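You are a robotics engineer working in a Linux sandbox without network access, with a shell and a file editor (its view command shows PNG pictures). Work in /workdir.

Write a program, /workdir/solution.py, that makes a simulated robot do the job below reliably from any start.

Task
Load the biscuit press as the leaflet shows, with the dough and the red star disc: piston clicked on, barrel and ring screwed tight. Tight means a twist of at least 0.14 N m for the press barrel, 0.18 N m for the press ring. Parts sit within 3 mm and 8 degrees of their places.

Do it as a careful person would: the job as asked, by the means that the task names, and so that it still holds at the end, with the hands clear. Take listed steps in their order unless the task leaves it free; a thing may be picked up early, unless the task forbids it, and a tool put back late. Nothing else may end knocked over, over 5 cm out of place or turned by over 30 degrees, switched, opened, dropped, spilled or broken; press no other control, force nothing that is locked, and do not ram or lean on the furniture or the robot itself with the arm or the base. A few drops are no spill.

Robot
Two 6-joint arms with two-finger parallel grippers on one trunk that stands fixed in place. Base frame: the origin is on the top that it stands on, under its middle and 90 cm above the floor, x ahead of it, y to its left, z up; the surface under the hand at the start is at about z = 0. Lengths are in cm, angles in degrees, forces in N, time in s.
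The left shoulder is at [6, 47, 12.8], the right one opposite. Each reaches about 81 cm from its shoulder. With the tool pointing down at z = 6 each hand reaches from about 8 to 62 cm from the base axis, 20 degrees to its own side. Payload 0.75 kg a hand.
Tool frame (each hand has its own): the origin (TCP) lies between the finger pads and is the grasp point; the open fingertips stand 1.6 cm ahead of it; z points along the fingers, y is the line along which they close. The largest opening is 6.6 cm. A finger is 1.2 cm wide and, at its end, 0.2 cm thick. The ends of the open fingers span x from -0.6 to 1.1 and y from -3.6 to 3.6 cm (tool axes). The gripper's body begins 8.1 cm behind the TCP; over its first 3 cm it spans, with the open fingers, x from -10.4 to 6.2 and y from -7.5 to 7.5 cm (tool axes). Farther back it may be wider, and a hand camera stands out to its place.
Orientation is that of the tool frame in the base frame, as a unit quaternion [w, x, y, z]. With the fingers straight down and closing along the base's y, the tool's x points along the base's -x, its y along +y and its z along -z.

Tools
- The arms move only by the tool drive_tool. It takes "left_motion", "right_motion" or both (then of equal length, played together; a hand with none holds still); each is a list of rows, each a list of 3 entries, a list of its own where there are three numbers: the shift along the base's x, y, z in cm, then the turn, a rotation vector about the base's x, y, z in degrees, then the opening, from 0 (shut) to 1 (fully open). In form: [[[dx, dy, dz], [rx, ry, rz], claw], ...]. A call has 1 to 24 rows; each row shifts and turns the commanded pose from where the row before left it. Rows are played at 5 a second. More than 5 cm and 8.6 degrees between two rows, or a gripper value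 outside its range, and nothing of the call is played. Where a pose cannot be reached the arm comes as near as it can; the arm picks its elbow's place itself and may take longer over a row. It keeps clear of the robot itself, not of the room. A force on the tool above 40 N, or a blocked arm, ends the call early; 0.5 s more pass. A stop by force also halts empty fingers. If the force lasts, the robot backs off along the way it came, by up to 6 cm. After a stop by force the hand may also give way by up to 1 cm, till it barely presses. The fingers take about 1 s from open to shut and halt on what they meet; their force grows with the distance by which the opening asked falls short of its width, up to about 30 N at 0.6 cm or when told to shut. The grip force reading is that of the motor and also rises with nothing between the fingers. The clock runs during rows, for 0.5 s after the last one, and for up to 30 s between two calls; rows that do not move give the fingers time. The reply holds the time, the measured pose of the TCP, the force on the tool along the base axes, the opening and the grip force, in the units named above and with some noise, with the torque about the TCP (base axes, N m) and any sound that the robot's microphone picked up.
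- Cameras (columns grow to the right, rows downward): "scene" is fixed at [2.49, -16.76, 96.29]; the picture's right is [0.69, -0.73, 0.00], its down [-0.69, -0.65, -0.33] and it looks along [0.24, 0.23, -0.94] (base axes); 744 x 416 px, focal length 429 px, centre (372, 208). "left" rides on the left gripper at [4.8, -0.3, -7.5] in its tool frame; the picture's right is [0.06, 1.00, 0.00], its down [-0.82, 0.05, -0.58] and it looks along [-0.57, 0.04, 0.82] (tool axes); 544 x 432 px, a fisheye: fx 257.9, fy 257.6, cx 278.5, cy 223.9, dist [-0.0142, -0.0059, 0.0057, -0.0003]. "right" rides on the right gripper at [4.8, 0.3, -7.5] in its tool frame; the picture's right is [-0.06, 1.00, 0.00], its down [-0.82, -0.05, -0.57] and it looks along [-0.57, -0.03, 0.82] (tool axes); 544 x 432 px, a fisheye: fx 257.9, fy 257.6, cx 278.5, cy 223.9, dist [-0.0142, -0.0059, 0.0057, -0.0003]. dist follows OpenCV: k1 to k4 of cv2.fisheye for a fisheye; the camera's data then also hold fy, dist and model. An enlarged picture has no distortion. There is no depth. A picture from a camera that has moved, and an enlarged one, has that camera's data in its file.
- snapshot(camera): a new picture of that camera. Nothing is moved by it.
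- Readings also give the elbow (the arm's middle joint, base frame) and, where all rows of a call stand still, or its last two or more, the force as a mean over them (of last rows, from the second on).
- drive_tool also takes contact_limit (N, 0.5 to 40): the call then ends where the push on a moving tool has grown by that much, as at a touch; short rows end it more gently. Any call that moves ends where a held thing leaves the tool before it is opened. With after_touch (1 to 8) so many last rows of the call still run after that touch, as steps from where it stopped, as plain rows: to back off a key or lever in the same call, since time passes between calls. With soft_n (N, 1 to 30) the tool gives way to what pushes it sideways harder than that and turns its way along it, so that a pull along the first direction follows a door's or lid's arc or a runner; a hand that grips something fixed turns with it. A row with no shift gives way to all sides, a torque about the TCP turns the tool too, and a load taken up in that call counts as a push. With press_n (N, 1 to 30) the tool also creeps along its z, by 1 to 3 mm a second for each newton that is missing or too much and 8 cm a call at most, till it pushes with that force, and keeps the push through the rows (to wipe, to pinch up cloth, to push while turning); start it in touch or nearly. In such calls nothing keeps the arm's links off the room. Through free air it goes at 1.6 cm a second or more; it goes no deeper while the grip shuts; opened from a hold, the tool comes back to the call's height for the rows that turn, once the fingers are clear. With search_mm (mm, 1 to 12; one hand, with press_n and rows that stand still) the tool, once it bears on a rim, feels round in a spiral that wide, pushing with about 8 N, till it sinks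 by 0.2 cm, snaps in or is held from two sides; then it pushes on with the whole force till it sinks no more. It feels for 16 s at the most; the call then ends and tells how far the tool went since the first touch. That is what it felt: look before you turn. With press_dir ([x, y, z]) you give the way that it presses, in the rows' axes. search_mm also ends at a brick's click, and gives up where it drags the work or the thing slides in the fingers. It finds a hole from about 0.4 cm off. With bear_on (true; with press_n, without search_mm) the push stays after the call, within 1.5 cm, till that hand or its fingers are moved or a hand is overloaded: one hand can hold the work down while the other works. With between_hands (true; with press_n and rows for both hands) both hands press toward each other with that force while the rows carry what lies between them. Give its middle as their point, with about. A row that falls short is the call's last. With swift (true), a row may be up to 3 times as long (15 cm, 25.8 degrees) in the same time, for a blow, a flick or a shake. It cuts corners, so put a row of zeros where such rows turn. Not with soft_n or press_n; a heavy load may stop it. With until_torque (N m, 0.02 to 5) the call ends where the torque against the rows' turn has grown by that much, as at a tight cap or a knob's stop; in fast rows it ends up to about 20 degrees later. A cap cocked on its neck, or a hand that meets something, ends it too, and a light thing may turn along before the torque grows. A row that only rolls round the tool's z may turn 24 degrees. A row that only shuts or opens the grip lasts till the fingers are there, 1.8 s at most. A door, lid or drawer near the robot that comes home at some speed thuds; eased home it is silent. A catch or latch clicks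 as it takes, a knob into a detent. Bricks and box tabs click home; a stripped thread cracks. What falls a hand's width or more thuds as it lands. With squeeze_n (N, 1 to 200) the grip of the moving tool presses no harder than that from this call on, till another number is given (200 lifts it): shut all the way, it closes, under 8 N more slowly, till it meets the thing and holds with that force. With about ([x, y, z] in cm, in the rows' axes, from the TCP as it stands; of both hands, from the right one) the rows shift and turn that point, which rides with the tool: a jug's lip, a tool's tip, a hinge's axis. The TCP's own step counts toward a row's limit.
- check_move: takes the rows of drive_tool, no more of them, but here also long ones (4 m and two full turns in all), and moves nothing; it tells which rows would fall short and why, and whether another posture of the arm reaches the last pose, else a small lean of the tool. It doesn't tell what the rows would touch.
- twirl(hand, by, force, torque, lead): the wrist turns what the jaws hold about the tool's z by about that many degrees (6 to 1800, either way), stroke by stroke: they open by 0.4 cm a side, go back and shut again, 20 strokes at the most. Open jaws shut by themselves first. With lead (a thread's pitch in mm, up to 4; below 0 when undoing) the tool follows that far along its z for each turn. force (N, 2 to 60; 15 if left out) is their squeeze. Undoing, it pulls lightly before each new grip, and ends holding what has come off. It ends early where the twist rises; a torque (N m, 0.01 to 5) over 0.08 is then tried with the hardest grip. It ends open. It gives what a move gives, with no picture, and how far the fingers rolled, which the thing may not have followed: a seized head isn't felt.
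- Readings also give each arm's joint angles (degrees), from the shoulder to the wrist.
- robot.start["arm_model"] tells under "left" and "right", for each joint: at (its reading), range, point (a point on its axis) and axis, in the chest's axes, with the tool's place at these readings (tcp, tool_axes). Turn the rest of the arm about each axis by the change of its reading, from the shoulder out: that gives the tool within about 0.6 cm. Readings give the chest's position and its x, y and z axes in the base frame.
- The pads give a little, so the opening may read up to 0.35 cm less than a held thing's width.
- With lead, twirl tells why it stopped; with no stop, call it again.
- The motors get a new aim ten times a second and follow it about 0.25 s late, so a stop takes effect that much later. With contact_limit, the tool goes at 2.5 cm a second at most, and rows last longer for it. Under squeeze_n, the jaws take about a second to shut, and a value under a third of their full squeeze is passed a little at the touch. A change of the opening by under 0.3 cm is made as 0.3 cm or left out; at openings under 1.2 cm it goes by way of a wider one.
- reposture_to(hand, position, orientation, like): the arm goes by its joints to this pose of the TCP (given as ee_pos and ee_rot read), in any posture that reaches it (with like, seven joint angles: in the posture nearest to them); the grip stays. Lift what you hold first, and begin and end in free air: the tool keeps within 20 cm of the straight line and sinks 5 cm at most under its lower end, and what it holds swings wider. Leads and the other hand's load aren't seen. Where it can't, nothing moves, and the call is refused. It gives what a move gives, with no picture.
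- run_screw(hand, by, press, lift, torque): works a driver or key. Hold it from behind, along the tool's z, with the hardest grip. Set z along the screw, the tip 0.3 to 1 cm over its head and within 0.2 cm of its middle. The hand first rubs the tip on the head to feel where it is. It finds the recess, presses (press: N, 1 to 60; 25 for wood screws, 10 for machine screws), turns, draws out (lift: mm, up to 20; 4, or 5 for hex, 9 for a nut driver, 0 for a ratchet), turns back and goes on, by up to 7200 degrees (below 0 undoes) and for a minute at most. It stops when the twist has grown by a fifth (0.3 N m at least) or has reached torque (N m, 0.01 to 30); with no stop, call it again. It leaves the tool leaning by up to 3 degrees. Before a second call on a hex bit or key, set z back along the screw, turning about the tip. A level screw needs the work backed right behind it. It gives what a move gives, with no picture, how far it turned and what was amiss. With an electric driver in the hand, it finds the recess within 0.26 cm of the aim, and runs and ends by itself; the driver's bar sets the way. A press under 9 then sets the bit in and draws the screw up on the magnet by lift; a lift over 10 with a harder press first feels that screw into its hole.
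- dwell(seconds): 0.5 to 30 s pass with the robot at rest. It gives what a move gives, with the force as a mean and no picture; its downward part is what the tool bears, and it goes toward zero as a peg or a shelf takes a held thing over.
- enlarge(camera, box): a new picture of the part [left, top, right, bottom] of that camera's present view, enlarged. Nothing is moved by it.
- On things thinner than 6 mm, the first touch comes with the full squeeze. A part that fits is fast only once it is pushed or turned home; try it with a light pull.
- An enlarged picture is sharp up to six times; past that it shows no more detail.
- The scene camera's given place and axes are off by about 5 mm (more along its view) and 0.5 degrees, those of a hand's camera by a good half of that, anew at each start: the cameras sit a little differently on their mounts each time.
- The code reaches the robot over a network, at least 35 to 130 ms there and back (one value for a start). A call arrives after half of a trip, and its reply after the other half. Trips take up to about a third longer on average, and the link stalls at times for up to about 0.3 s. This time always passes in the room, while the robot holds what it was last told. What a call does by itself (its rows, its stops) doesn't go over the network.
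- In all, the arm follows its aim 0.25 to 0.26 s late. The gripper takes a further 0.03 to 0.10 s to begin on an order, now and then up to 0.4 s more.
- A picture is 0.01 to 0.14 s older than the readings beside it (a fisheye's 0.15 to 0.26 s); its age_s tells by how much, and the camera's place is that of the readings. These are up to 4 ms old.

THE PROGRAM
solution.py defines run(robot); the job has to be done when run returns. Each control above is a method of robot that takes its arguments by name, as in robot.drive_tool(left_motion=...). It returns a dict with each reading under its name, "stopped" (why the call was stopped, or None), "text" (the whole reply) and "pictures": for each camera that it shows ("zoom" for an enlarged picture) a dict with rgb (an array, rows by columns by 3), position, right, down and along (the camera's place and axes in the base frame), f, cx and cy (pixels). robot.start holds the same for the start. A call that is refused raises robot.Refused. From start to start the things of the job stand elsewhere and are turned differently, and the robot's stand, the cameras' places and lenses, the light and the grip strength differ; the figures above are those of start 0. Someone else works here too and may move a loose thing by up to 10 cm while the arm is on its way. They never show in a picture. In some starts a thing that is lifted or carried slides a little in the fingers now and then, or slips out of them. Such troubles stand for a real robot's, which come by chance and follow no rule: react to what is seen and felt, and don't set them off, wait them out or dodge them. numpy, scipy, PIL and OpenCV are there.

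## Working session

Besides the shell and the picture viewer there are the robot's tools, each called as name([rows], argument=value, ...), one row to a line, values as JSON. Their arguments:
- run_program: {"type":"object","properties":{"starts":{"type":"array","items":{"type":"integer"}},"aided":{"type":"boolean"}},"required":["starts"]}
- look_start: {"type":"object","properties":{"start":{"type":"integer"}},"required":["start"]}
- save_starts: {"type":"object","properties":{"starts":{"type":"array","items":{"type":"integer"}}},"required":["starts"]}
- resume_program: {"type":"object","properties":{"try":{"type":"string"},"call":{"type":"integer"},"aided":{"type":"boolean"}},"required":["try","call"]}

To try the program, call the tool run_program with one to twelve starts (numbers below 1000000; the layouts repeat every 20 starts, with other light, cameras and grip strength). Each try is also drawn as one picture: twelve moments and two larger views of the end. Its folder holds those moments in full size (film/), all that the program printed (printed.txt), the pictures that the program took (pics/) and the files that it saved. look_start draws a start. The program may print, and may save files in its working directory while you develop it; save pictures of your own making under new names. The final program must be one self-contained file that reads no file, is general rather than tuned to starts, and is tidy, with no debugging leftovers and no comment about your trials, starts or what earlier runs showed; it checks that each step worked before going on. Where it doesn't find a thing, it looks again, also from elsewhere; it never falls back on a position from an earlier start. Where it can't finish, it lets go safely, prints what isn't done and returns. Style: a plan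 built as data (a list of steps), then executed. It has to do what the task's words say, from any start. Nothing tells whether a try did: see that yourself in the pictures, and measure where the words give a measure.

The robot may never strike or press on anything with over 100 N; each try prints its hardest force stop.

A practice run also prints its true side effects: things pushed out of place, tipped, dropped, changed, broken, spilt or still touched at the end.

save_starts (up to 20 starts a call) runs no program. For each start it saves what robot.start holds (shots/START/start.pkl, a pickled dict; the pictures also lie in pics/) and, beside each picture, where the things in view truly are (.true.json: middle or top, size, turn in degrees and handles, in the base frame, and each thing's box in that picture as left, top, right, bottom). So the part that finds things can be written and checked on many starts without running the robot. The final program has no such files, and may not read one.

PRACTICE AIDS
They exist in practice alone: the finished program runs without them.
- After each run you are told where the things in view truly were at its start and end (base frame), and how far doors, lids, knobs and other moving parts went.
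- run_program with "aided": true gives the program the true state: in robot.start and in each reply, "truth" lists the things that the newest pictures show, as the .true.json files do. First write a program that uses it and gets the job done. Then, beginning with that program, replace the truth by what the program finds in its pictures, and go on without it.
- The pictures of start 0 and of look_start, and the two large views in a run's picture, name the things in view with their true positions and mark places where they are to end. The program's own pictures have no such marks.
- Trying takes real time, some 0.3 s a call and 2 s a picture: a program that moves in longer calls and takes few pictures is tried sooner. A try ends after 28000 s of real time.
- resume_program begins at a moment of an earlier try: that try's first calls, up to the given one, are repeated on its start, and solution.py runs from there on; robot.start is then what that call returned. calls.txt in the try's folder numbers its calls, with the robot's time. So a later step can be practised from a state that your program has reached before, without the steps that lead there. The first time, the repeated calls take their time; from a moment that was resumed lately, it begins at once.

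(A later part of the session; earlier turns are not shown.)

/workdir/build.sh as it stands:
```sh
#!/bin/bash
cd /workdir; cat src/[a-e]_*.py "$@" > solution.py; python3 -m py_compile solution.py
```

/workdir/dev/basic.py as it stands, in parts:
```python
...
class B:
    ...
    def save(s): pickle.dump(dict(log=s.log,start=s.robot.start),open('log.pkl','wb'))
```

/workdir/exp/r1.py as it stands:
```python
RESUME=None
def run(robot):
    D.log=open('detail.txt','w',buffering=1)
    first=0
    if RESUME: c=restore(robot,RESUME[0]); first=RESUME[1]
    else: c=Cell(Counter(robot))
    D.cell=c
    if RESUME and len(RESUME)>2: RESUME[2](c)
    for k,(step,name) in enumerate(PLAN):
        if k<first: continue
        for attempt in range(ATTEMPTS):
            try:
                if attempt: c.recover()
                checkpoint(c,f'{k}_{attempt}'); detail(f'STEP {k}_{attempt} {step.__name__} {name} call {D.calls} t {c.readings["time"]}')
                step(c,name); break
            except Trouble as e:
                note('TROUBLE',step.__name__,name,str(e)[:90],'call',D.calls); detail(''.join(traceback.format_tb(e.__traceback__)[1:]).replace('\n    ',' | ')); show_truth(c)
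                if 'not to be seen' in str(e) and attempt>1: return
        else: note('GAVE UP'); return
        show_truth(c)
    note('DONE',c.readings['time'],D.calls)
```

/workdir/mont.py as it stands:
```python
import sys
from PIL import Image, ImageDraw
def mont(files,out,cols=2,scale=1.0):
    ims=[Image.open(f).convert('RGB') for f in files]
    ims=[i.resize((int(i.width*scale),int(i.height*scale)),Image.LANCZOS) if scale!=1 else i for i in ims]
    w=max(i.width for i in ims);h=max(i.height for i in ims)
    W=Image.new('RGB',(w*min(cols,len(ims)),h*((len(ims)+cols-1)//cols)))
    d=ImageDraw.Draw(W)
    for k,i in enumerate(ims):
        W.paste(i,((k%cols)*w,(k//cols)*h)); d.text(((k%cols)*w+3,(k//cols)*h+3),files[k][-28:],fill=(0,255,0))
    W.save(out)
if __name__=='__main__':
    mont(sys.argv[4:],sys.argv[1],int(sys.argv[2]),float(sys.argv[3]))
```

View /tmp/a.png

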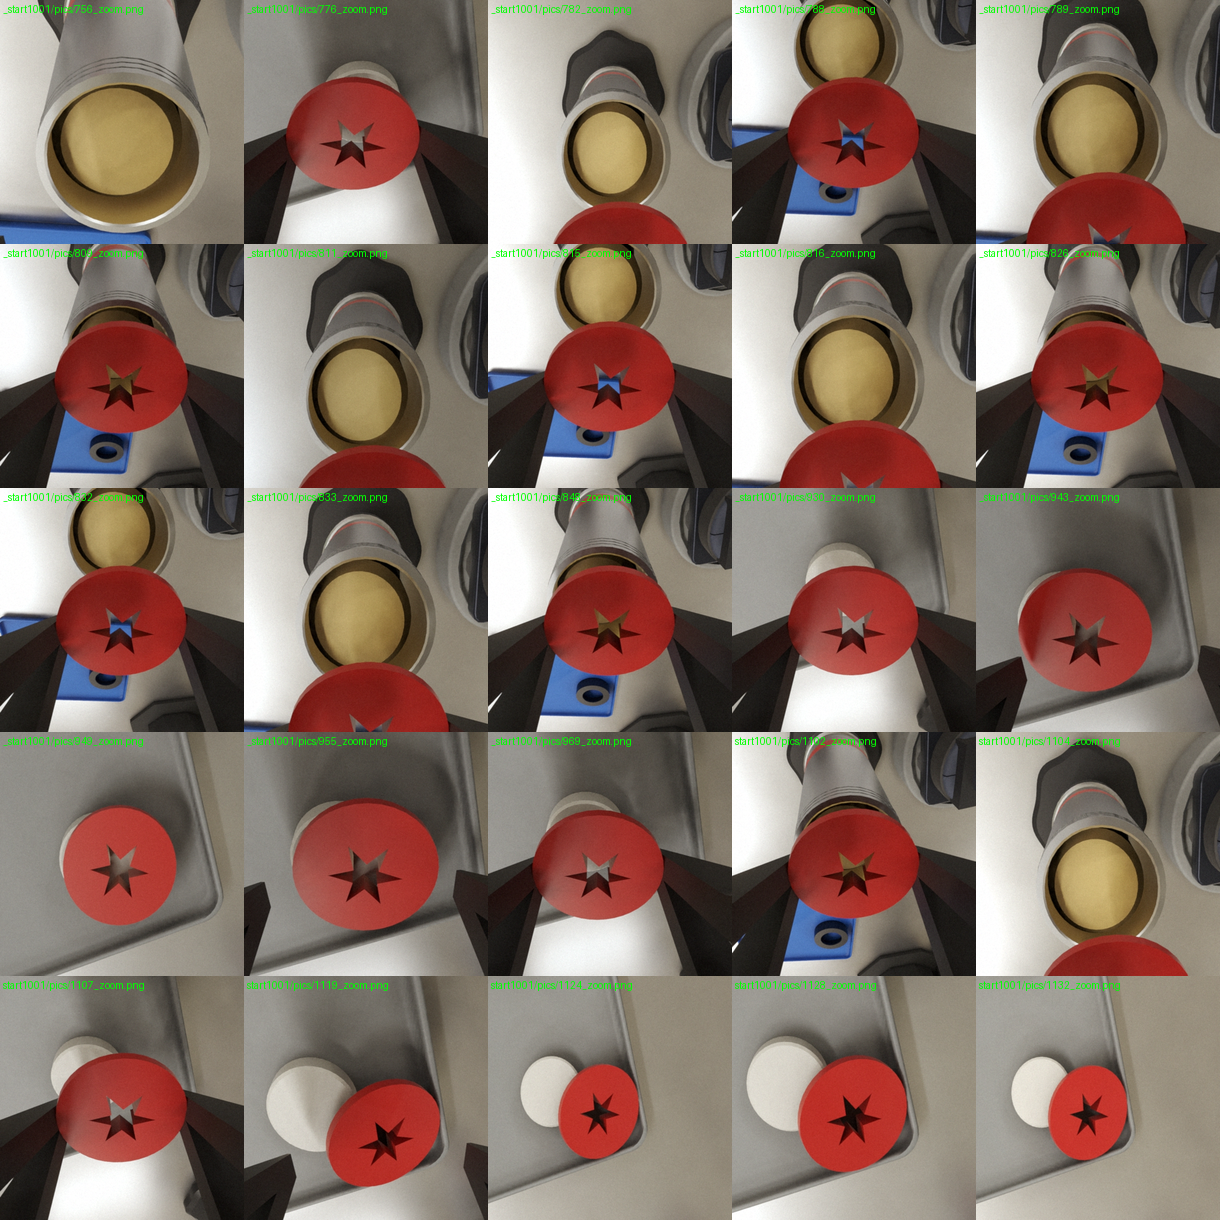

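```bash
cd /workdir && P=runs/033_start1000/pics; python3 mont.py /tmp/a.png 5 0.45 $P/{578,583,588,591,598,615,619,623,624,654,656,673,674,675,681,690,700,706,711,717}_zoom.png; ./build.sh exp/dbg.py exp/r1.py
```

```text
(no output)
```

View /tmp/a.png

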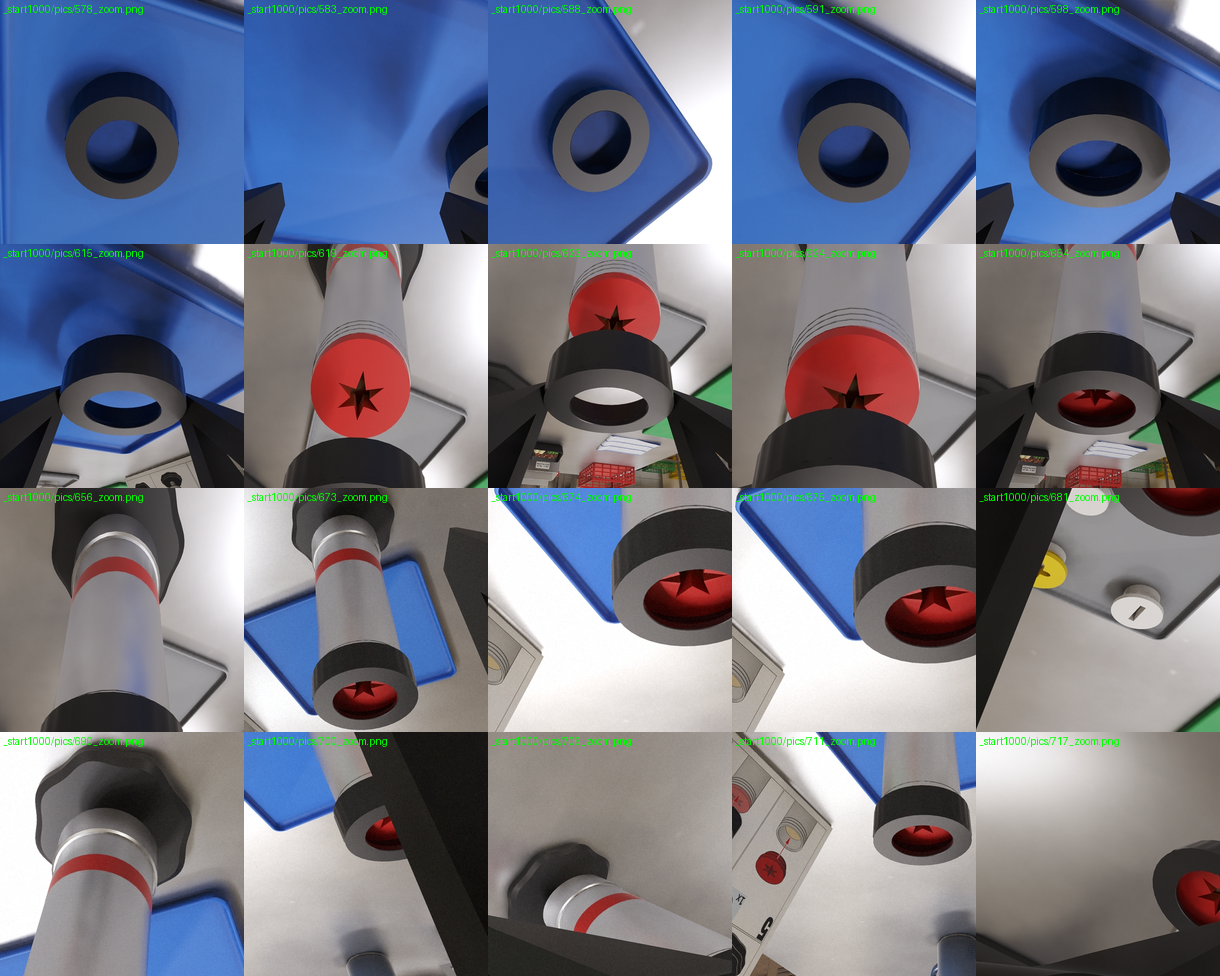

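run_program(starts=[1000,1001,1005,1007], aided=true)

```text
start 1000: the program ran to its end; ended at 909 s after 861 calls; force stops 0; side effects: none; picture: runs/034_start1000/film.png
truly, at the start (base frame, cm): biscuit press head middle [22.4, -5.9, 4.4], turned -99.0 degrees; dough roll middle [32.5, -17.3, 4.3], turned -34.0 degrees; star disc middle [26.0, -18.2, 1.9], turned -90.0 degrees; press piston middle [24.5, 14.5, 1.3], turned 100.0 degrees; press barrel middle [36.1, 19.9, 6.4], turned -89.0 degrees; press ring middle [27.5, 23.1, 1.3], turned -107.0 degrees; press disc tray middle [31.0, -23.0, 0.7], turned -90.0 degrees; press parts tray middle [31.1, 19.8, 0.6], turned -89.0 degrees; bar disc middle [36.0, -27.8, 1.9], turned -90.0 degrees; flower disc middle [26.0, -27.8, 1.9], turned -90.0 degrees; biscuit press leaflet middle [59.2, 11.5, 13.3], turned -88.0 degrees
truly, at the end (base frame, cm): biscuit press head middle [23.6, -6.1, 4.4], turned -150.0 degrees; dough roll middle [23.6, -6.1, 13.2], turned -48.0 degrees; star disc middle [23.7, -6.0, 17.9], turned -113.0 degrees; press piston middle [23.7, -6.1, 8.4], turned 51.0 degrees; press barrel middle [23.7, -6.1, 12.0], turned 10.0 degrees; press ring middle [23.7, -6.1, 17.8], turned 35.0 degrees; flower disc middle [26.0, -27.8, 1.9], turned -90.0 degrees; bar disc middle [36.0, -27.8, 1.9], turned -90.0 degrees; press disc tray middle [31.0, -23.0, 0.7], turned -90.0 degrees; press parts tray middle [31.1, 19.8, 0.6], turned -89.0 degrees
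   TEXT 111 ['heard: snap']
   tighten barrel free 0.05 n 5 N 14.3 T 0.218 0.260 0.307
   tighten ring free 0.05 n 5 N 8.3 T 0.299 0.425
DONE 908.6 861

start 1001: the program ran to its end; ended at 1051 s after 1119 calls; force stops 0; side effects: none; picture: runs/034_start1001/film.png
truly, at the start (base frame, cm): biscuit press head middle [13.9, -2.2, 4.4], turned -75.0 degrees; dough roll middle [22.3, -18.2, 4.3], turned 18.0 degrees; star disc middle [16.0, -18.2, 1.9], turned -90.0 degrees; press piston middle [20.2, 16.2, 1.3], turned 17.0 degrees; press barrel middle [28.1, 21.6, 6.4], turned -102.0 degrees; press ring middle [17.7, 25.0, 1.3], turned -170.0 degrees; biscuit press leaflet middle [50.2, 8.4, 13.3], turned -92.0 degrees; press parts tray middle [23.2, 22.6, 0.6], turned -102.0 degrees; press disc tray middle [21.0, -23.0, 0.7], turned -90.0 degrees; bar disc middle [26.0, -27.8, 1.9], turned -90.0 degrees; flower disc middle [16.0, -27.8, 1.9], turned -90.0 degrees
truly, at the end (base frame, cm): biscuit press head middle [10.1, -0.7, 4.4], turned 180.0 degrees; dough roll middle [10.1, -0.7, 13.2], turned 37.0 degrees; star disc middle [15.1, -17.4, 1.5], turned -96.0 degrees; press piston middle [10.2, -0.7, 8.4], turned -143.0 degrees; press barrel middle [10.2, -0.7, 12.0], turned -57.0 degrees; press ring middle [17.7, 25.0, 1.3], turned -170.0 degrees; flower disc middle [16.6, -29.0, 1.9], turned -93.0 degrees; press disc tray middle [21.8, -24.5, 0.7], turned -92.0 degrees; bar disc middle [26.6, -29.5, 1.9], turned -93.0 degrees; press parts tray middle [23.2, 22.6, 0.6], turned -102.0 degrees; biscuit press leaflet middle [50.2, 8.4, 13.3], turned -92.0 degrees
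   set_down -> ok
   TEXT 179 ['heard: snap']
   tighten barrel free 0.04 n 9 N 19.8 T 0.254 0.259 0.284 0.408
TROUBLE put_on disc the disc does not go into its place call 716
   set_down -> ok
TROUBLE put_on disc the disc does not go into its place call 892
   set_down -> ok
TROUBLE put_on disc the disc does not go into its place call 1079
TROUBLE put_on disc the disc is not where it was call 1098
   find disc: err 0.9 at [15.1, -17.4, 1.5] tilt 19
TROUBLE put_on disc the disc is not where it was call 1108
   find disc: err 0.9 at [15.1, -17.4, 1.5] tilt 19
TROUBLE put_on disc the disc is not where it was call 1118
GAVE UP

start 1005: the program ran to its end; ended at 897 s after 815 calls; force stops 0; side effects: none; picture: runs/034_start1005/film.png
truly, at the start (base frame, cm): biscuit press head middle [18.0, 0.9, 4.4], turned 111.0 degrees; dough roll middle [27.9, -14.6, 4.3], turned -112.0 degrees; star disc middle [21.0, -13.2, 1.9], turned -90.0 degrees; press piston middle [20.4, 18.4, 1.3], turned -34.0 degrees; press barrel middle [31.8, 26.2, 6.4], turned -86.0 degrees; press ring middle [21.5, 30.0, 1.3], turned -86.0 degrees; bar disc middle [31.0, -22.8, 1.9], turned -90.0 degrees; press disc tray middle [26.0, -18.0, 0.7], turned -90.0 degrees; flower disc middle [21.0, -22.8, 1.9], turned -90.0 degrees; press parts tray middle [26.8, 25.9, 0.6], turned -86.0 degrees; biscuit press leaflet middle [57.3, 11.7, 13.3], turned -91.0 degrees; chopping board middle [60.0, -32.0, 0.7], turned 90.0 degrees
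truly, at the end (base frame, cm): biscuit press head middle [18.8, 0.5, 4.4], turned -158.0 degrees; dough roll middle [18.8, 0.7, 13.2], turned 81.0 degrees; star disc middle [18.8, 0.5, 17.9], turned 96.0 degrees; press piston middle [18.8, 0.5, 8.4], turned 88.0 degrees; press barrel middle [18.8, 0.5, 12.0], turned 134.0 degrees; press ring middle [18.8, 0.5, 17.8], turned -144.0 degrees; flower disc middle [21.0, -22.8, 1.9], turned -90.0 degrees; press parts tray middle [26.8, 25.9, 0.6], turned -86.0 degrees; bar disc middle [31.0, -22.8, 1.9], turned -90.0 degrees; press disc tray middle [26.0, -18.0, 0.7], turned -90.0 degrees; chopping board middle [60.0, -32.0, 0.7], turned 90.0 degrees; biscuit press leaflet middle [57.3, 11.7, 13.3], turned -91.0 degrees
TROUBLE put_on piston the piston is not where it was call 53
   find piston: err 0.6 at [22.3, 20.7, 1.3] tilt 0
   TEXT 141 ['heard: snap']
   tighten barrel free 0.05 n 12 N 19.1 T 0.264 0.267 0.262 0.306
   tighten ring free 0.07 n 6 N 8.4 T 0.344 0.364 0.463
DONE 897.1 815

start 1007: the program ran to its end; ended at 783 s after 678 calls; force stops 0; side effects: bp dough was dropped, not set down; picture: runs/034_start1007/film.png
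truly, at the start (base frame, cm): biscuit press head middle [23.2, 2.7, 4.4], turned 46.0 degrees; dough roll middle [27.9, -13.0, 4.3], turned 121.0 degrees; star disc middle [21.1, -12.9, 1.9], turned -97.0 degrees; press piston middle [25.9, 19.5, 1.3], turned -10.0 degrees; press barrel middle [32.5, 25.7, 6.4], turned -87.0 degrees; press ring middle [22.3, 29.7, 1.3], turned -87.0 degrees; press disc tray middle [25.5, -18.2, 0.7], turned -97.0 degrees; bar disc middle [29.9, -23.6, 1.9], turned -97.0 degrees; biscuit press leaflet middle [51.9, 14.6, 13.3], turned -85.0 degrees; press parts tray middle [27.5, 25.5, 0.6], turned -87.0 degrees; flower disc middle [20.0, -22.4, 1.9], turned -97.0 degrees; chopping board middle [60.0, -32.0, 0.7], turned 90.0 degrees
truly, at the end (base frame, cm): biscuit press head middle [24.3, 2.9, 4.4], turned 20.0 degrees; dough roll middle [33.2, -14.7, 2.4], turned 159.0 degrees; star disc middle [18.6, -14.8, 1.5], turned -140.0 degrees; press piston middle [24.2, 2.9, 8.4], turned -98.0 degrees; press barrel middle [24.2, 2.9, 12.0], turned 37.0 degrees; press ring middle [22.3, 29.7, 1.3], turned -87.0 degrees; press disc tray middle [25.5, -18.3, 0.7], turned -97.0 degrees; flower disc middle [20.0, -22.4, 1.9], turned -97.0 degrees; bar disc middle [29.9, -23.6, 1.9], turned -97.0 degrees; press parts tray middle [27.5, 25.5, 0.6], turned -87.0 degrees; biscuit press leaflet middle [51.9, 14.6, 13.3], turned -85.0 degrees; chopping board middle [60.0, -32.0, 0.7], turned 90.0 degrees
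   TEXT 110 ['heard: snap']
   tighten barrel free 0.05 n 10 N 15.7 T 0.296 0.295 0.267 0.326
TROUBLE put_on dough the head is not where it was call 403
   set_down -> ok
   find head: err 1.3 at [23.5, 2.5, 4.4] tilt 0
TROUBLE put_on dough the head is not where it was call 466
   TEXT 468 ['heard: thud', 'stopped in row 10 (right hand): the held thing left the tool; the commanded pose is now the measured one']
TROUBLE put_on dough stopped in row 10 (right hand): the held thing left the tool; the commanded pose is now th call 468
   find head: err 1.3 at [23.5, 2.5, 4.4] tilt 0 dough: err 0.7 at [26.4, -6.5, 2.7] tilt 102
   set_down -> ok
TROUBLE put_on dough the head is not where it was call 612
   set_down -> ok
   find head: err 1.2 at [23.6, 2.6, 4.4] tilt 0
TROUBLE put_on dough the head is not where it was call 675
   TEXT 677 ['heard: thud', 'stopped in row 10 (right hand): the held thing left the tool; the commanded pose is now the measured one']
TROUBLE put_on dough stopped in row 10 (right hand): the held thing left the tool; the commanded pose is now th call 677
GAVE UP
```

```bash
cd /workdir && cat seg.sh; grep -n "STEP\|TRUTH  head" runs/034_start1001/detail.txt | cut -c1-130 | head -40; awk '/^STEP 9_0/{f=1} f' runs/034_start1001/detail.txt | cut -c1-190 | sed -n 25,85p
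```

```text
#!/bin/bash
# seg.sh rundir from to  : detail lines between two calls
awk -v a=$2 -v b=$3 '{ if ($1 ~ /^[0-9]+$/) n=$1; if (n>=a && n<=b) print }' /workdir/runs/$1/detail.txt | grep -v "TRUTH\|descend ->" | sed 's/  */ /g; s/\[ /[/g; s/ \]/]/g' | cut -c1-${4:-170}
1:STEP 0_0 calibrate cameras call 0 t 0.0
11:   TRUTH  head [13.9, -2.2, 4.4] yaw -75.0 tilt 0 [0.0, 8.7]
14:STEP 1_0 stand head call 7 t 7.9
122:   TRUTH  head [15.0, -2.0, 4.4] yaw -77.0 tilt 0 [0.0, 8.7]
125:STEP 2_0 put_on piston call 99 t 101.0
196:   TRUTH  head [15.0, -2.1, 4.4] yaw -77.0 tilt 0 [0.0, 8.7]
199:STEP 3_0 click piston call 160 t 162.1
237:   TRUTH  head [15.4, -1.5, 4.4] yaw -76.0 tilt 0 [0.0, 8.7]
240:STEP 4_0 stand head call 191 t 195.9
244:   TRUTH  head [15.4, -1.5, 4.4] yaw -76.0 tilt 0 [0.0, 8.7]
247:STEP 5_0 put_on barrel call 192 t 195.9
325:   TRUTH  head [15.4, -1.4, 4.4] yaw -76.0 tilt 0 [0.0, 8.7]
328:STEP 6_0 screw barrel call 260 t 259.6
504:   TRUTH  head [10.9, -0.9, 4.4] yaw -170.0 tilt 0 [0.0, 8.7]
507:STEP 7_0 tighten barrel call 419 t 464.7
558:   TRUTH  head [10.5, -0.7, 4.4] yaw -180.0 tilt 0 [0.0, 8.7]
561:STEP 8_0 put_on dough call 468 t 508.6
651:   TRUTH  head [10.5, -0.7, 4.4] yaw 180.0 tilt 0 [0.0, 8.7]
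654:STEP 9_0 put_on disc call 547 t 583.8
855:   TRUTH  head [10.5, -0.7, 4.4] yaw 180.0 tilt 0 [0.0, 8.7]
881:STEP 9_1 put_on disc call 737 t 739.1
1068:   TRUTH  head [10.2, -0.7, 4.4] yaw 180.0 tilt 0 [0.0, 8.7]
1090:STEP 9_2 put_on disc call 909 t 880.8
1292:   TRUTH  head [10.1, -0.7, 4.4] yaw 180.0 tilt 0 [0.0, 8.7]
1324:   TRUTH  head [10.1, -0.7, 4.4] yaw 180.0 tilt 0 [0.0, 8.7]
1327:STEP 9_4 put_on disc call 1099 t 1034.9
1346:   TRUTH  head [10.1, -0.7, 4.4] yaw 180.0 tilt 0 [0.0, 8.7]
1349:STEP 9_5 put_on disc call 1109 t 1043.4
1368:   TRUTH  head [10.1, -0.7, 4.4] yaw 180.0 tilt 0 [0.0, 8.7]
      568 take.rise r n2 t605 [ 16.88 -18.47   3.22] lean [-3.33 -8.96] roll 2 N -4.2 T -0.04 w 4.62 g 33 foot [ 17.06 -18.55   1.22]
      569 take.rise r n2 t606 [ 16.94 -18.49   3.38] lean [-3.35 -9.13] roll 1 N -7.7 T -0.00 w 4.62 g 33 foot [ 17.11 -18.56   1.38]
      570 take.rise r n2 t607 [ 16.99 -18.34   3.92] lean [-3.57 -9.65] roll 1 N -8.1 T 0.04 w 4.62 g 33 foot [ 17.16 -18.39   1.92]
      571 take.rise r n2 t608 [ 16.99 -18.23   4.26] lean [-3.45 -9.59] roll 1 N -7.7 T 0.05 w 4.62 g 33 foot [ 17.17 -18.29   2.26]
      572 take.rise r n2 t609 [ 16.87 -18.27   4.76] lean [-3.44 -9.59] roll 2 N -8.2 T 0.02 w 4.62 g 33 foot [ 17.04 -18.32   2.76]
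   [60] check_grip mid [ 17.2  -18.31   3.67] moved [ 0.1  -0.04  0.12] tilt [ 0.16 -0.09] match 0.86 seen 0.91
      574 go.move r n7 t611 [ 16.81 -17.87  18.67] lean [-3.53 -9.95] roll 2 N -7.5 T -0.00 w 4.62 g 33 foot [ 17.09 -17.95  16.79]
      575 go.move r n2 t612 [ 16.86 -18.18  19.04] lean [-3.42 -9.72] roll 1 N -6.0 T 0.03 w 4.62 g 33 foot [ 17.14 -18.27  17.16]
      576 go.move r n10 t614 [12.46  1.19 25.24] lean [ -0.88 -10.73] roll 1 N 2.8 T -0.00 w 4.62 g 33 foot [12.74  1.19 23.36]
      577 go.move r n2 t615 [11.6   1.43 24.9 ] lean [ -0.92 -10.07] roll 2 N 2.5 T 0.06 w 4.62 g 33 foot [11.89  1.4  23.02]
   [61] sight mid [11.78 -0.66  9.38] moved [ 0.   -0.03  0.08] tilt [0.23 0.04] match 0.70 seen 0.92
      579 insert.descend r n3 t616 [11.59  1.44 23.33] lean [-1.  -9.5] roll 2 N -2.8 T -0.00 w 4.62 g 32 foot [11.88  1.39 21.45]
      580 insert.descend r n2 t618 [11.56  1.27 22.55] lean [-1.  -9.5] roll 2 N -6.4 T -0.02 w 4.62 g 32 foot [11.85  1.23 20.67]
   descend -> -0.25
   [62] check_grip mid [11.91  1.3  21.48] moved [0.   0.   0.01] tilt [0.24 0.58] match 0.82 seen 0.91
   [63] sight_top mid [11.81 -0.65 17.99] moved [ 0.01 -0.02 -0.01] tilt [0.22 0.11] match 0.71 seen 0.72
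      583 lower.descend r n6 t620 [11.41 -0.68 21.56] lean [ -1.05 -10.14] roll 2 N -6.2 T -0.05 w 4.62 g 33 foot [11.7  -0.7  19.69]
      584 lower.descend r n2 t620 [11.48 -0.6  20.97] lean [ -1.09 -10.45] roll 2 N -5.7 T 0.03 w 4.62 g 33 foot [11.77 -0.61 19.1 ]
      585 lower.descend r n1 t621 [11.67 -0.72 20.71] lean [ -0.93 -10.31] roll 2 N -5.8 T 0.01 w 4.59 g 32 foot [11.96 -0.74 18.84]
      586 lower.descend r n1 t622 [11.67 -0.73 20.7 ] lean [ -0.93 -10.31] roll 2 N -3.2 T -0.03 w 4.59 g 32 foot [11.96 -0.75 18.83]
      587 lower.descend r n1 t623 [11.66 -0.63 20.72] lean [ -1.03 -10.54] roll 2 N 1.0 T 0.00 w 4.59 g 32 foot [11.95 -0.64 18.85]
      588 lower.descend r n1 t623 [11.65 -0.61 20.73] lean [ -1.35 -10.68] roll 2 N 3.9 T -0.02 w 4.59 g 32 foot [11.95 -0.62 18.86]
      589 lower.descend r n1 t624 [11.65 -0.62 20.72] lean [ -1.27 -10.76] roll 2 N 3.8 T 0.00 w 4.59 g 32 foot [11.95 -0.63 18.85]
      590 lower.descend r n1 t625 [11.65 -0.63 20.72] lean [ -1.28 -10.77] roll 2 N 7.1 T -0.06 w 4.56 g 31 foot [11.95 -0.64 18.85]
      591 lower.descend r n1 t626 [11.64 -0.65 20.71] lean [ -1.01 -10.06] roll 2 N 7.8 T 0.03 w 4.56 g 31 foot [11.93 -0.68 18.84]
      592 lower.descend r n1 t626 [11.64 -0.61 20.7 ] lean [ -1.02 -10.22] roll 2 N 11.9 T 0.02 w 4.56 g 30 foot [11.93 -0.63 18.83]
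   descend -> 0.46
   descend -> 1.43
      593 insert.ease_off r n1 t627 [11.64 -0.61 20.7 ] lean [ -1.02 -10.22] roll 2 N 8.7 T 0.01 w 4.56 g 30 foot [11.93 -0.63 18.83]
      594 insert.ease_off r n1 t628 [11.63 -0.65 20.71] lean [ -1.01 -10.06] roll 2 N 6.4 T -0.03 w 4.56 g 31 foot [11.92 -0.68 18.84]
      595 insert.ease_off r n2 t629 [11.58 -0.65 20.73] lean [-0.83 -9.36] roll 2 N 3.7 T 0.01 w 4.56 g 31 foot [11.86 -0.7  18.85]
      596 insert.ease_off r n1 t630 [11.54 -0.62 20.74] lean [-0.99 -9.34] roll 2 N 0.3 T 0.02 w 4.56 g 31 foot [11.83 -0.67 18.87]
      597 insert.rise r n1 t630 [11.52 -0.56 20.74] lean [-1.   -9.49] roll 2 N 0.2 T 0.04 w 4.56 g 31 foot [11.81 -0.6  18.87]
      598 insert.rise r n1 t631 [11.52 -0.57 20.74] lean [-1.   -9.49] roll 2 N -1.0 T 0.04 w 4.56 g 31 foot [11.81 -0.61 18.87]
      599 insert.rise r n1 t632 [11.04 -0.78 20.85] lean [-0.91 -8.86] roll 2 N 1.4 T 0.03 w 4.62 g 33 foot [11.34 -0.85 18.97]
   [64] check_grip mid [11.29 -0.73 19.79] moved [ 0.   -0.01  0.01] tilt [0.24 1.23] match 0.81 seen 0.91
      601 insert.move r n5 t633 [11.49  1.38 24.  ] lean [ -0.8 -10.4] roll 2 N 2.4 T -0.01 w 4.62 g 33 foot [11.78  1.36 22.13]
   [65] sight mid [11.74 -0.57  9.33] moved [-0.05  0.05  0.03] tilt [0.23 0.04] match 0.71 seen 0.89
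      603 insert.descend r n2 t635 [11.73  1.37 23.35] lean [ -0.75 -10.16] roll 2 N -1.0 T 0.03 w 4.62 g 33 foot [12.02  1.34 21.48]
      604 insert.descend r n1 t635 [11.74  1.38 23.18] lean [ -0.76 -10.17] roll 2 N 0.2 T 0.01 w 4.62 g 33 foot [12.03  1.35 21.31]
      605 insert.descend r n1 t636 [11.85  1.35 23.01] lean [ -1.14 -10.05] roll 2 N 0.8 T -0.00 w 4.62 g 33 foot [12.15  1.32 21.14]
      606 insert.descend r n1 t637 [11.82  1.22 22.44] lean [-1.12 -9.57] roll 2 N -1.0 T 0.03 w 4.62 g 33 foot [12.11  1.17 20.57]
   descend -> -0.35
   [66] check_grip mid [12.15  1.26 21.35] moved [-0.    0.01 -0.  ] tilt [-0.01  0.47] match 0.83 seen 0.91
   [67] sight_top mid [11.79 -0.62 17.95] moved [ 0.04 -0.05 -0.05] tilt [0.18 0.22] match 0.72 seen 0.71
      609 lower.descend r n6 t639 [11.54 -0.56 20.81] lean [-0.94 -9.27] roll 2 N -5.5 T -0.02 w 4.62 g 33 foot [11.83 -0.61 18.94]
      610 lower.descend r n1 t640 [11.51 -0.51 20.73] lean [ -1.04 -10.38] roll 2 N -5.1 T -0.00 w 4.59 g 32 foot [11.81 -0.53 18.86]
      611 lower.descend r n1 t641 [11.49 -0.56 20.73] lean [ -1.2  -10.69] roll 2 N -4.0 T -0.01 w 4.59 g 31 foot [11.79 -0.56 18.86]
      612 lower.descend r n1 t641 [11.47 -0.62 20.7 ] lean [ -1.18 -10.53] roll 2 N -1.3 T 0.03 w 4.59 g 31 foot [11.77 -0.63 18.83]
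      613 lower.descend r n1 t642 [11.45 -0.66 20.7 ] lean [ -1.08 -10.47] roll 2 N 1.5 T 0.01 w 4.59 g 31 foot [11.75 -0.67 18.83]
      614 lower.descend r n1 t643 [11.45 -0.74 20.74] lean [ -0.83 -10.25] roll 2 N 5.2 T 0.11 w 4.59 g 32 foot [11.74 -0.75 18.87]
      615 lower.descend r n1 t644 [11.45 -0.73 20.72] lean [ -0.75 -10.33] roll 2 N 11.4 T 0.03 w 4.59 g 31 foot [11.74 -0.74 18.85]
   descend -> 0.52
   descend -> 1.49
      616 insert.ease_off r n1 t644 [11.46 -0.72 20.73] lean [ -0.76 -10.16] roll 2 N 7.3 T 0.05 w 4.59 g 31 foot [11.75 -0.74 18.86]
      617 insert.ease_off r n2 t645 [11.43 -0.75 20.75] lean [-0.55 -9.54] roll 2 N 3.4 T 0.04 w 4.59 g 32 foot [11.71 -0.79 18.88]
      618 insert.ease_off r n1 t646 [11.46 -0.67 20.73] lean [-0.73 -9.85] roll 2 N -0.7 T -0.01 w 4.62 g 32 foot [11.75 -0.71 18.86]
      619 insert.rise r n1 t647 [11.46 -0.67 20.73] lean [-0.73 -9.85] roll 2 N -0.8 T -0.03 w 4.62 g 32 foot [11.75 -0.71 18.86]
      620 insert.rise r n1 t648 [11.45 -0.73 20.79] lean [-0.72 -9.69] roll 2 N -1.1 T 0.04 w 4.62 g 33 foot [11.73 -0.77 18.92]
   [68] check_grip mid [11.78 -0.71 19.73] moved [-0.   -0.01  0.02] tilt [0.18 0.46] match 0.81 seen 0.91
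      622 insert.move r n5 t649 [11.62  1.27 24.3 ] lean [ -0.64 -10.82] roll 2 N 2.6 T -0.01 w 4.62 g 33 foot [11.9   1.26 22.45]
```

```bash
cd /workdir && ls runs/033_start1001/film; python3 - <<'E'
from PIL import Image
import glob
f=sorted(glob.glob('/workdir/runs/033_start1001/film/*'))
a=Image.open(f[9]); print(a.size)
a=a.crop((260,130,620,400)).resize((720,540),Image.LANCZOS)
b=Image.open('/workdir/runs/033_start1001/pics/809_zoom.png')
W=Image.new('RGB',(720+b.width,544)); W.paste(a,(0,0)); W.paste(b,(720,0)); W.save('/tmp/a.png')
E
```

```text
00_0s.png
01_41s.png
02_84s.png
03_119s.png
04_167s.png
05_258s.png
06_353s.png
07_545s.png
08_638s.png
09_749s.png
10_922s.png
11_1042s.png
(640, 400)
```

View /tmp/a.png

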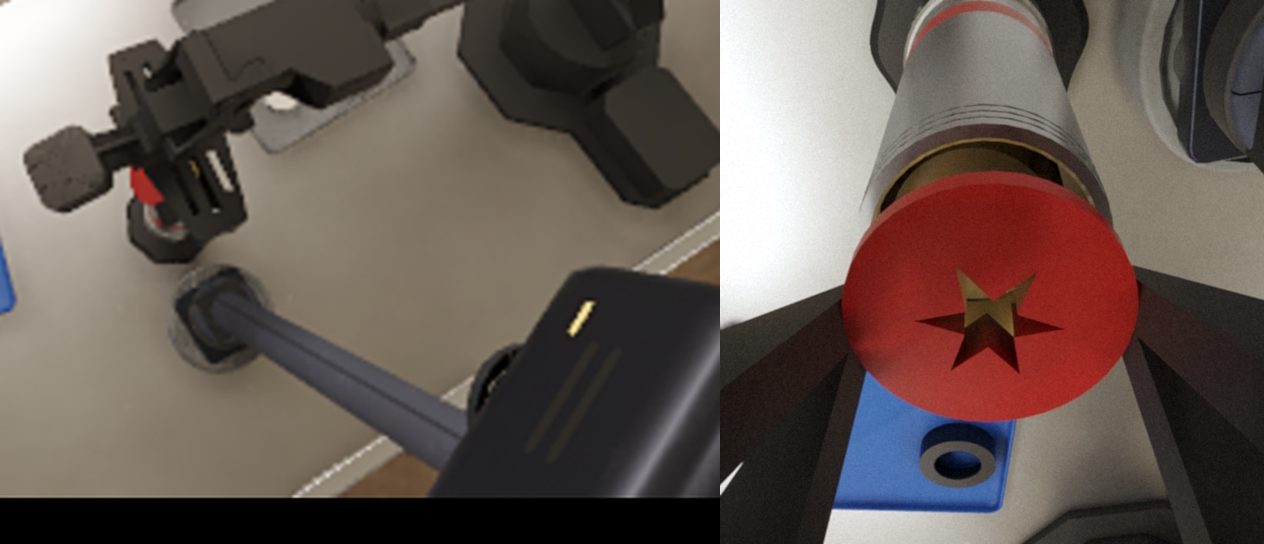

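```bash
cd /workdir && for d in runs/031_* runs/034_*; do echo $d $(awk '/^STEP/{s=$2} s=="9_0" && /lower.descend/{l=$0} END{print l}' $d/detail.txt | sed 's/  */ /g' | cut -c1-150); done; awk '/^STEP 9_0/{f=1} f' runs/034_start1001/detail.txt | cut -c1-190 | sed -n 1,24p; python3 mont.py /tmp/a.png 3 0.75 runs/034_start1001/o0{58,59,60,62,63,64}*.jpg
```

```text
runs/031_start60 504 lower.descend r n1 t542 [21.67 -5.54 19.66] lean [-3.66 -9.47] roll 4 N 8.1 T 0.07 w 4.81 g 33 foot [21.76 -5.34 17.52]
runs/031_start62 555 lower.descend r n1 t588 [18.06 -5.29 19.62] lean [-0.57 -0.77] roll 3 N 8.0 T -0.03 w 4.81 g 27 foot [18.11 -5.17 17.72]
runs/031_start68 502 lower.descend r n1 t547 [24.11 -9.54 19.58] lean [-0.09 -0.14] roll -2 N 8.0 T -0.04 w 4.81 g 33 foot [24.11 -9.57 17.61]
runs/031_start70 491 lower.descend r n1 t535 [17.35 -1.06 19.65] lean [-2.3 -9.82] roll 2 N 9.0 T 0.04 w 4.80 g 28 foot [17.41 -0.85 17.69]
runs/031_start71 484 lower.descend r n1 t520 [14.64 -2.77 19.76] lean [-1.78 -9.45] roll 1 N 12.4 T 0.04 w 4.82 g 33 foot [14.66 -2.66 17.68]
runs/031_start72 577 lower.descend r n1 t615 [20.27 -7.22 19.63] lean [0.4 0.25] roll -3 N 11.1 T 0.02 w 4.80 g 29 foot [20.26 -7.22 17.69]
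runs/031_start73 608 lower.descend r n1 t643 [20.22 0.32 19.99] lean [ -5.09 -17.16] roll -3 N 0.7 T -0.00 w 4.77 g 29 foot [20.28 0.55 17.4 ]
runs/031_start74 564 lower.descend r n1 t648 [18.65 -0.19 19.83] lean [ -4.41 -16.59] roll 4 N 9.4 T 0.00 w 4.79 g 32 foot [18.69 -0.07 17.72]
runs/031_start75
runs/031_start76 478 lower.descend r n1 t524 [27.83 -6.35 19.71] lean [-4.65 -8.45] roll -2 N 8.8 T -0.00 w 4.82 g 33 foot [27.86 -6.33 17.58]
runs/031_start78 479 lower.descend r n1 t566 [24.99 -4.37 19.69] lean [-4.01 -9.07] roll 1 N 10.9 T 0.04 w 4.77 g 33 foot [25.03 -4.29 17.56]
runs/031_start79 499 lower.descend r n1 t510 [24.05 7.48 19.78] lean [ -9.53 -28.03] roll 1 N 8.6 T 0.15 w 4.78 g 32 foot [24.26 8.06 17.61]
runs/034_start1000 631 lower.descend r n1 t625 [22.52 -5.85 19.61] lean [-3.53 -8.38] roll 4 N 10.5 T -0.02 w 4.80 g 33 foot [22.57 -5.74 17.73]
runs/034_start1001 710 lower.descend r n1 t715 [11.61 -0.69 20.8 ] lean [ -0.01 -10.71] roll 1 N 8.7 T 0.13 w 4.56 g 31 foot [11.88 -0.71 18.99]
runs/034_start1005 547 lower.descend r n1 t572 [18.21 0.47 19.75] lean [ -4.76 -15.62] roll -2 N 8.1 T -0.02 w 4.79 g 33 foot [18.28 0.61 17.46]
runs/034_start1007
STEP 9_0 put_on disc call 547 t 583.8
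   best_grip disc -> right yaw 69 lean 10 cost 8.3
      548 go.move r n10 t587 [ 16.1  -20.06  20.45] lean [ -3.99 -10.64] roll 2 N -5.8 T 0.02 w 6.60 g 0
      549 go.move r n2 t588 [ 16.27 -20.29  19.94] lean [-4.03 -9.81] roll 2 N 4.5 T 0.03 w 6.60 g 0
      550 go.move r n3 t589 [ 16.53 -20.28  16.56] lean [-3.41 -8.97] roll 1 N 3.8 T -0.05 w 6.60 g 0
   [58] sight mid [ 17.09 -18.43   1.87] moved [-0.01 -0.1  -0.15] tilt [-0.07  0.12] match 0.85 seen 1.00
      552 take.move r n8 t592 [ 17.3  -18.4    6.48] lean [-3.64 -9.18] roll 2 N 5.3 T -0.09 w 6.60 g 0
      553 take.descend r n3 t593 [ 17.05 -18.52   5.74] lean [-3.66 -9.34] roll 2 N 4.4 T -0.09 w 6.60 g 0
      554 take.descend r n2 t594 [ 17.08 -18.38   5.37] lean [-3.76 -9.4 ] roll 2 N 3.8 T -0.10 w 6.60 g 0
      555 take.descend r n1 t594 [ 17.05 -18.4    5.1 ] lean [-3.77 -9.39] roll 2 N 4.6 T -0.08 w 6.60 g 0
      556 take.descend r n1 t595 [ 17.01 -18.49   4.74] lean [-3.55 -8.87] roll 2 N 5.4 T 0.02 w 6.60 g 0
   descend -> -0.15
   [59] sight mid [ 17.02 -18.38   2.06] moved [-0.1  -0.05  0.08] tilt [ 0.05 -0.1 ] match 0.84 seen 1.00
      558 take.descend r n2 t596 [ 17.04 -18.29   4.41] lean [-3.44 -9.6 ] roll 1 N 3.1 T 0.10 w 6.60 g 0
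      559 take.descend r n2 t597 [ 17.   -18.39   4.13] lean [-3.41 -9.27] roll 1 N 3.6 T -0.03 w 6.60 g 0
      560 take.descend r n1 t598 [ 17.1  -18.46   3.82] lean [-3.43 -9.27] roll 1 N 3.7 T -0.06 w 6.60 g 0
      561 take.descend r n1 t599 [ 17.15 -18.61   3.49] lean [-3.87 -9.01] roll 2 N 3.4 T -0.05 w 6.60 g 0
      562 take.descend r n1 t599 [ 17.06 -18.55   3.37] lean [-3.59 -9.23] roll 2 N 4.0 T 0.12 w 6.60 g 0
      563 take.descend r n1 t600 [ 17.04 -18.57   3.32] lean [-3.58 -9.24] roll 2 N 4.2 T 0.10 w 6.60 g 0
      564 take.descend r n1 t601 [ 17.06 -18.55   3.28] lean [-3.55 -9.08] roll 2 N 4.3 T 0.04 w 6.60 g 0
      565 take.descend r n1 t602 [ 16.91 -18.42   3.19] lean [-3.67 -9.29] roll 2 N 4.5 T -0.07 w 6.60 g 0
      566 take.descend r n1 t602 [ 16.93 -18.41   3.19] lean [-3.67 -9.29] roll 2 N 3.7 T -0.07 w 6.60 g 0
   descend -> -0.23
      567 take.set_opening r n3 t604 [ 16.92 -18.28   3.22] lean [-3.56 -9.65] roll 2 N 3.3 T -0.09 w 4.62 g 33
```

View /tmp/a.png

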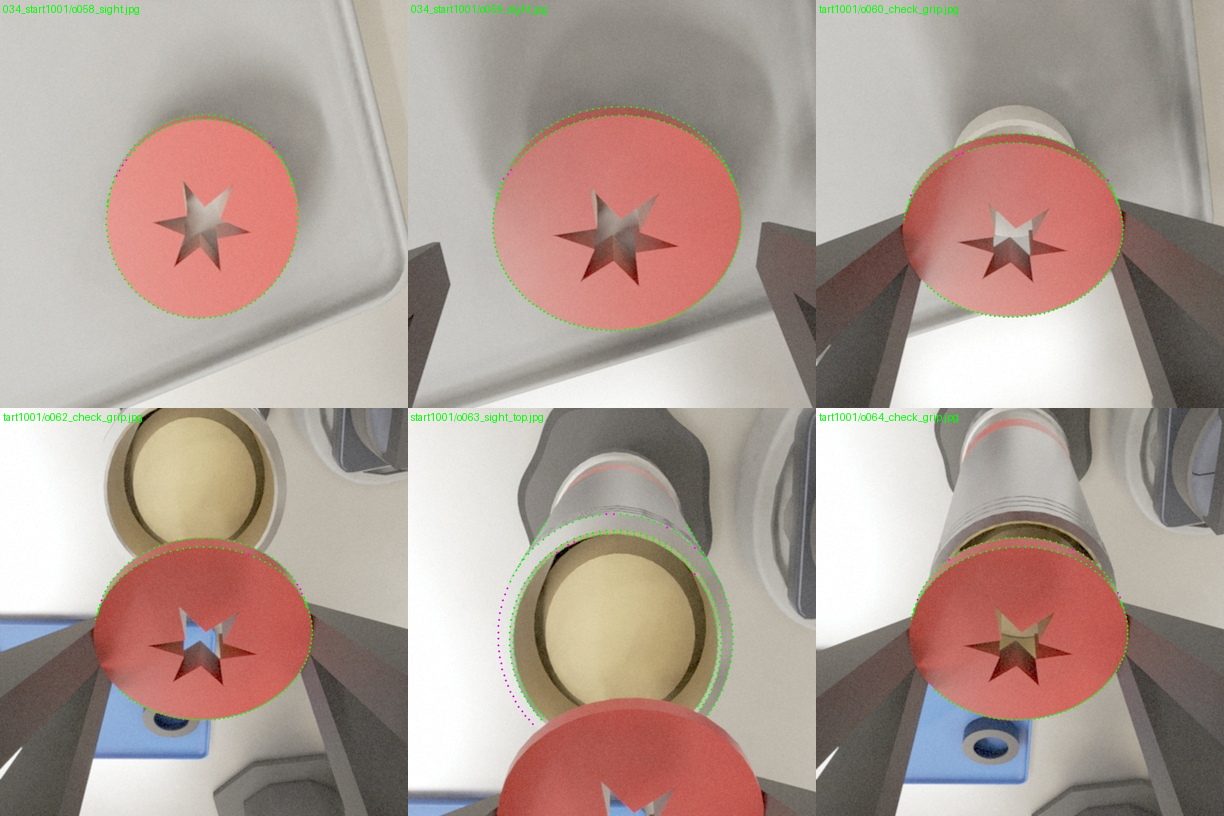

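```bash
cd /workdir && grep calibrate_mount runs/034_start1001/detail.txt; for d in runs/031_* runs/034_*; do echo $d $(grep calibrate_mount $d/detail.txt | sed 's/.*moved//; s/tilt.*match//; s/seen.*//'); done; grep "set_opening" runs/034_start1001/detail.txt | grep -v let_go | cut -c1-170; python3 mont.py /tmp/a.png 2 1 runs/034_start1001/o00{1,2}*.jpg
```

```text
   [1] calibrate_mount mid [ 23.75 -36.77  24.45] moved [-0.11  0.4   0.03] tilt [-0.59  0.22] match 0.72 seen 0.99
   [2] calibrate_mount mid [24.44 37.05 23.99] moved [ 0.52  0.03 -0.41] tilt [-0.29 -0.41] match 0.97 seen 1.00
runs/031_start60 [0.01 0.01 0.28] 0.96 [-0.15 -0.34 0.05] 0.98
runs/031_start62 [-0.37 0.24 0.34] 0.94 [ 0.17 0.04 -0.26] 0.98
runs/031_start68 [ 0.41 -0.05 -0.35] 0.94 [ 0.01 0.02 -0.02] 0.95
runs/031_start70 [ 0.02 -0.34 -0.24] 0.98 [-0.03 0.03 0.1 ] 0.97
runs/031_start71 [-0.03 -0.15 -0.24] 0.94 [-0.16 0.01 0.16] 0.97
runs/031_start72 [-0.35 0.2 0.36] 0.97 [-0.06 0.04 -0.01] 0.95
runs/031_start73 [ 0.08 0.06 -0.11] 0.96 [-0.36 0.1 0.27] 0.97
runs/031_start74 [0.16 0.13 0.09] 0.98 [-0.36 -0.17 0.67] 0.93
runs/031_start75 [-0.04 -0.08 0.15] 0.96 [-0.26 0.17 0.11] 0.98
runs/031_start76 [-0.09 0.19 0.35] 0.94 [ 0.16 -0.07 0.34] 0.96
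runs/031_start78 [ 0.08 -0.07 0.1 ] 0.94 [ 0.39 -0.08 -0.39] 0.98
runs/031_start79 [ 0.5 -0.01 -0.5 ] 0.99 [-0.33 0.24 -0.27] 0.96
runs/034_start1000 [0.05 0.13 0.17] 0.98 [-0.34 -0.29 0.39] 0.97
runs/034_start1001 [-0.11 0.4 0.03] 0.72 [ 0.52 0.03 -0.41] 0.97
runs/034_start1005 [ 0.07 0.01 -0.34] 0.96 [-0.33 0.15 0.09] 0.98
runs/034_start1007 [-0.07 -0.02 0.32] 0.97 [ 0.04 0.03 -0.08] 0.98
      58 take.set_opening r n3 t65 [14.26 -1.93  5.83] lean [0.   0.15] roll 4 N 6.0 T -0.07 w 5.30 g 33
      120 take.set_opening l n3 t126 [20.12 16.9   3.03] lean [-16.6    5.67] roll -73 N 1.4 T -0.01 w 4.12 g 33
      173 click.set_opening r n3 t180 [15.34 -1.79 11.62] lean [0.18 0.27] roll 2 N 0.0 T -0.01 w 4.09 g 33
      190 click.set_opening r n3 t196 [15.44 -1.07 12.41] lean [ 0.13 -0.22] roll 2 N -0.1 T 0.01 w 6.57 g 0
      212 take.set_opening l n3 t219 [28.09 22.29 11.97] lean [-11.92  13.01] roll -2 N 3.8 T 0.09 w 4.90 g 33
      282 grip_to_turn.set_opening r n3 t290 [15.17 -1.8  18.36] lean [0.42 0.49] roll -154 N 3.6 T -0.05 w 4.90 g 33
      324 grip_to_turn.set_opening r n3 t344 [14.31 -1.52 17.97] lean [-0.18  0.11] roll -155 N 3.7 T -0.03 w 4.87 g 33
      363 grip_to_turn.set_opening r n3 t396 [13.03 -1.51 18.01] lean [ 0.04 -0.02] roll -154 N -1.5 T -0.02 w 4.90 g 32
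      408 grip_to_turn.set_opening r n3 t454 [11.92 -1.42 17.41] lean [ 0.06 -0.  ] roll -154 N -3.0 T 0.04 w 4.93 g 32
      435 grip_to_turn.set_opening r n3 t479 [11.43 -1.42 17.58] lean [-0.32  0.16] roll -154 N -4.1 T -0.02 w 4.90 g 32
      490 take.set_opening r n3 t537 [ 23.33 -18.47   8.4 ] lean [ -8.95 -15.24] roll 1 N 3.6 T 0.05 w 3.44 g 4
      567 take.set_opening r n3 t604 [ 16.92 -18.28   3.22] lean [-3.56 -9.65] roll 2 N 3.3 T -0.09 w 4.62 g 33
      752 take.set_opening r n3 t754 [ 16.94 -18.44   3.38] lean [-3.48 -9.17] roll 2 N 3.1 T -0.09 w 4.71 g 33
      925 take.set_opening r n3 t897 [ 17.23 -17.83   3.45] lean [-3.53 -9.31] roll 2 N 7.3 T -0.06 w 4.71 g 33
```

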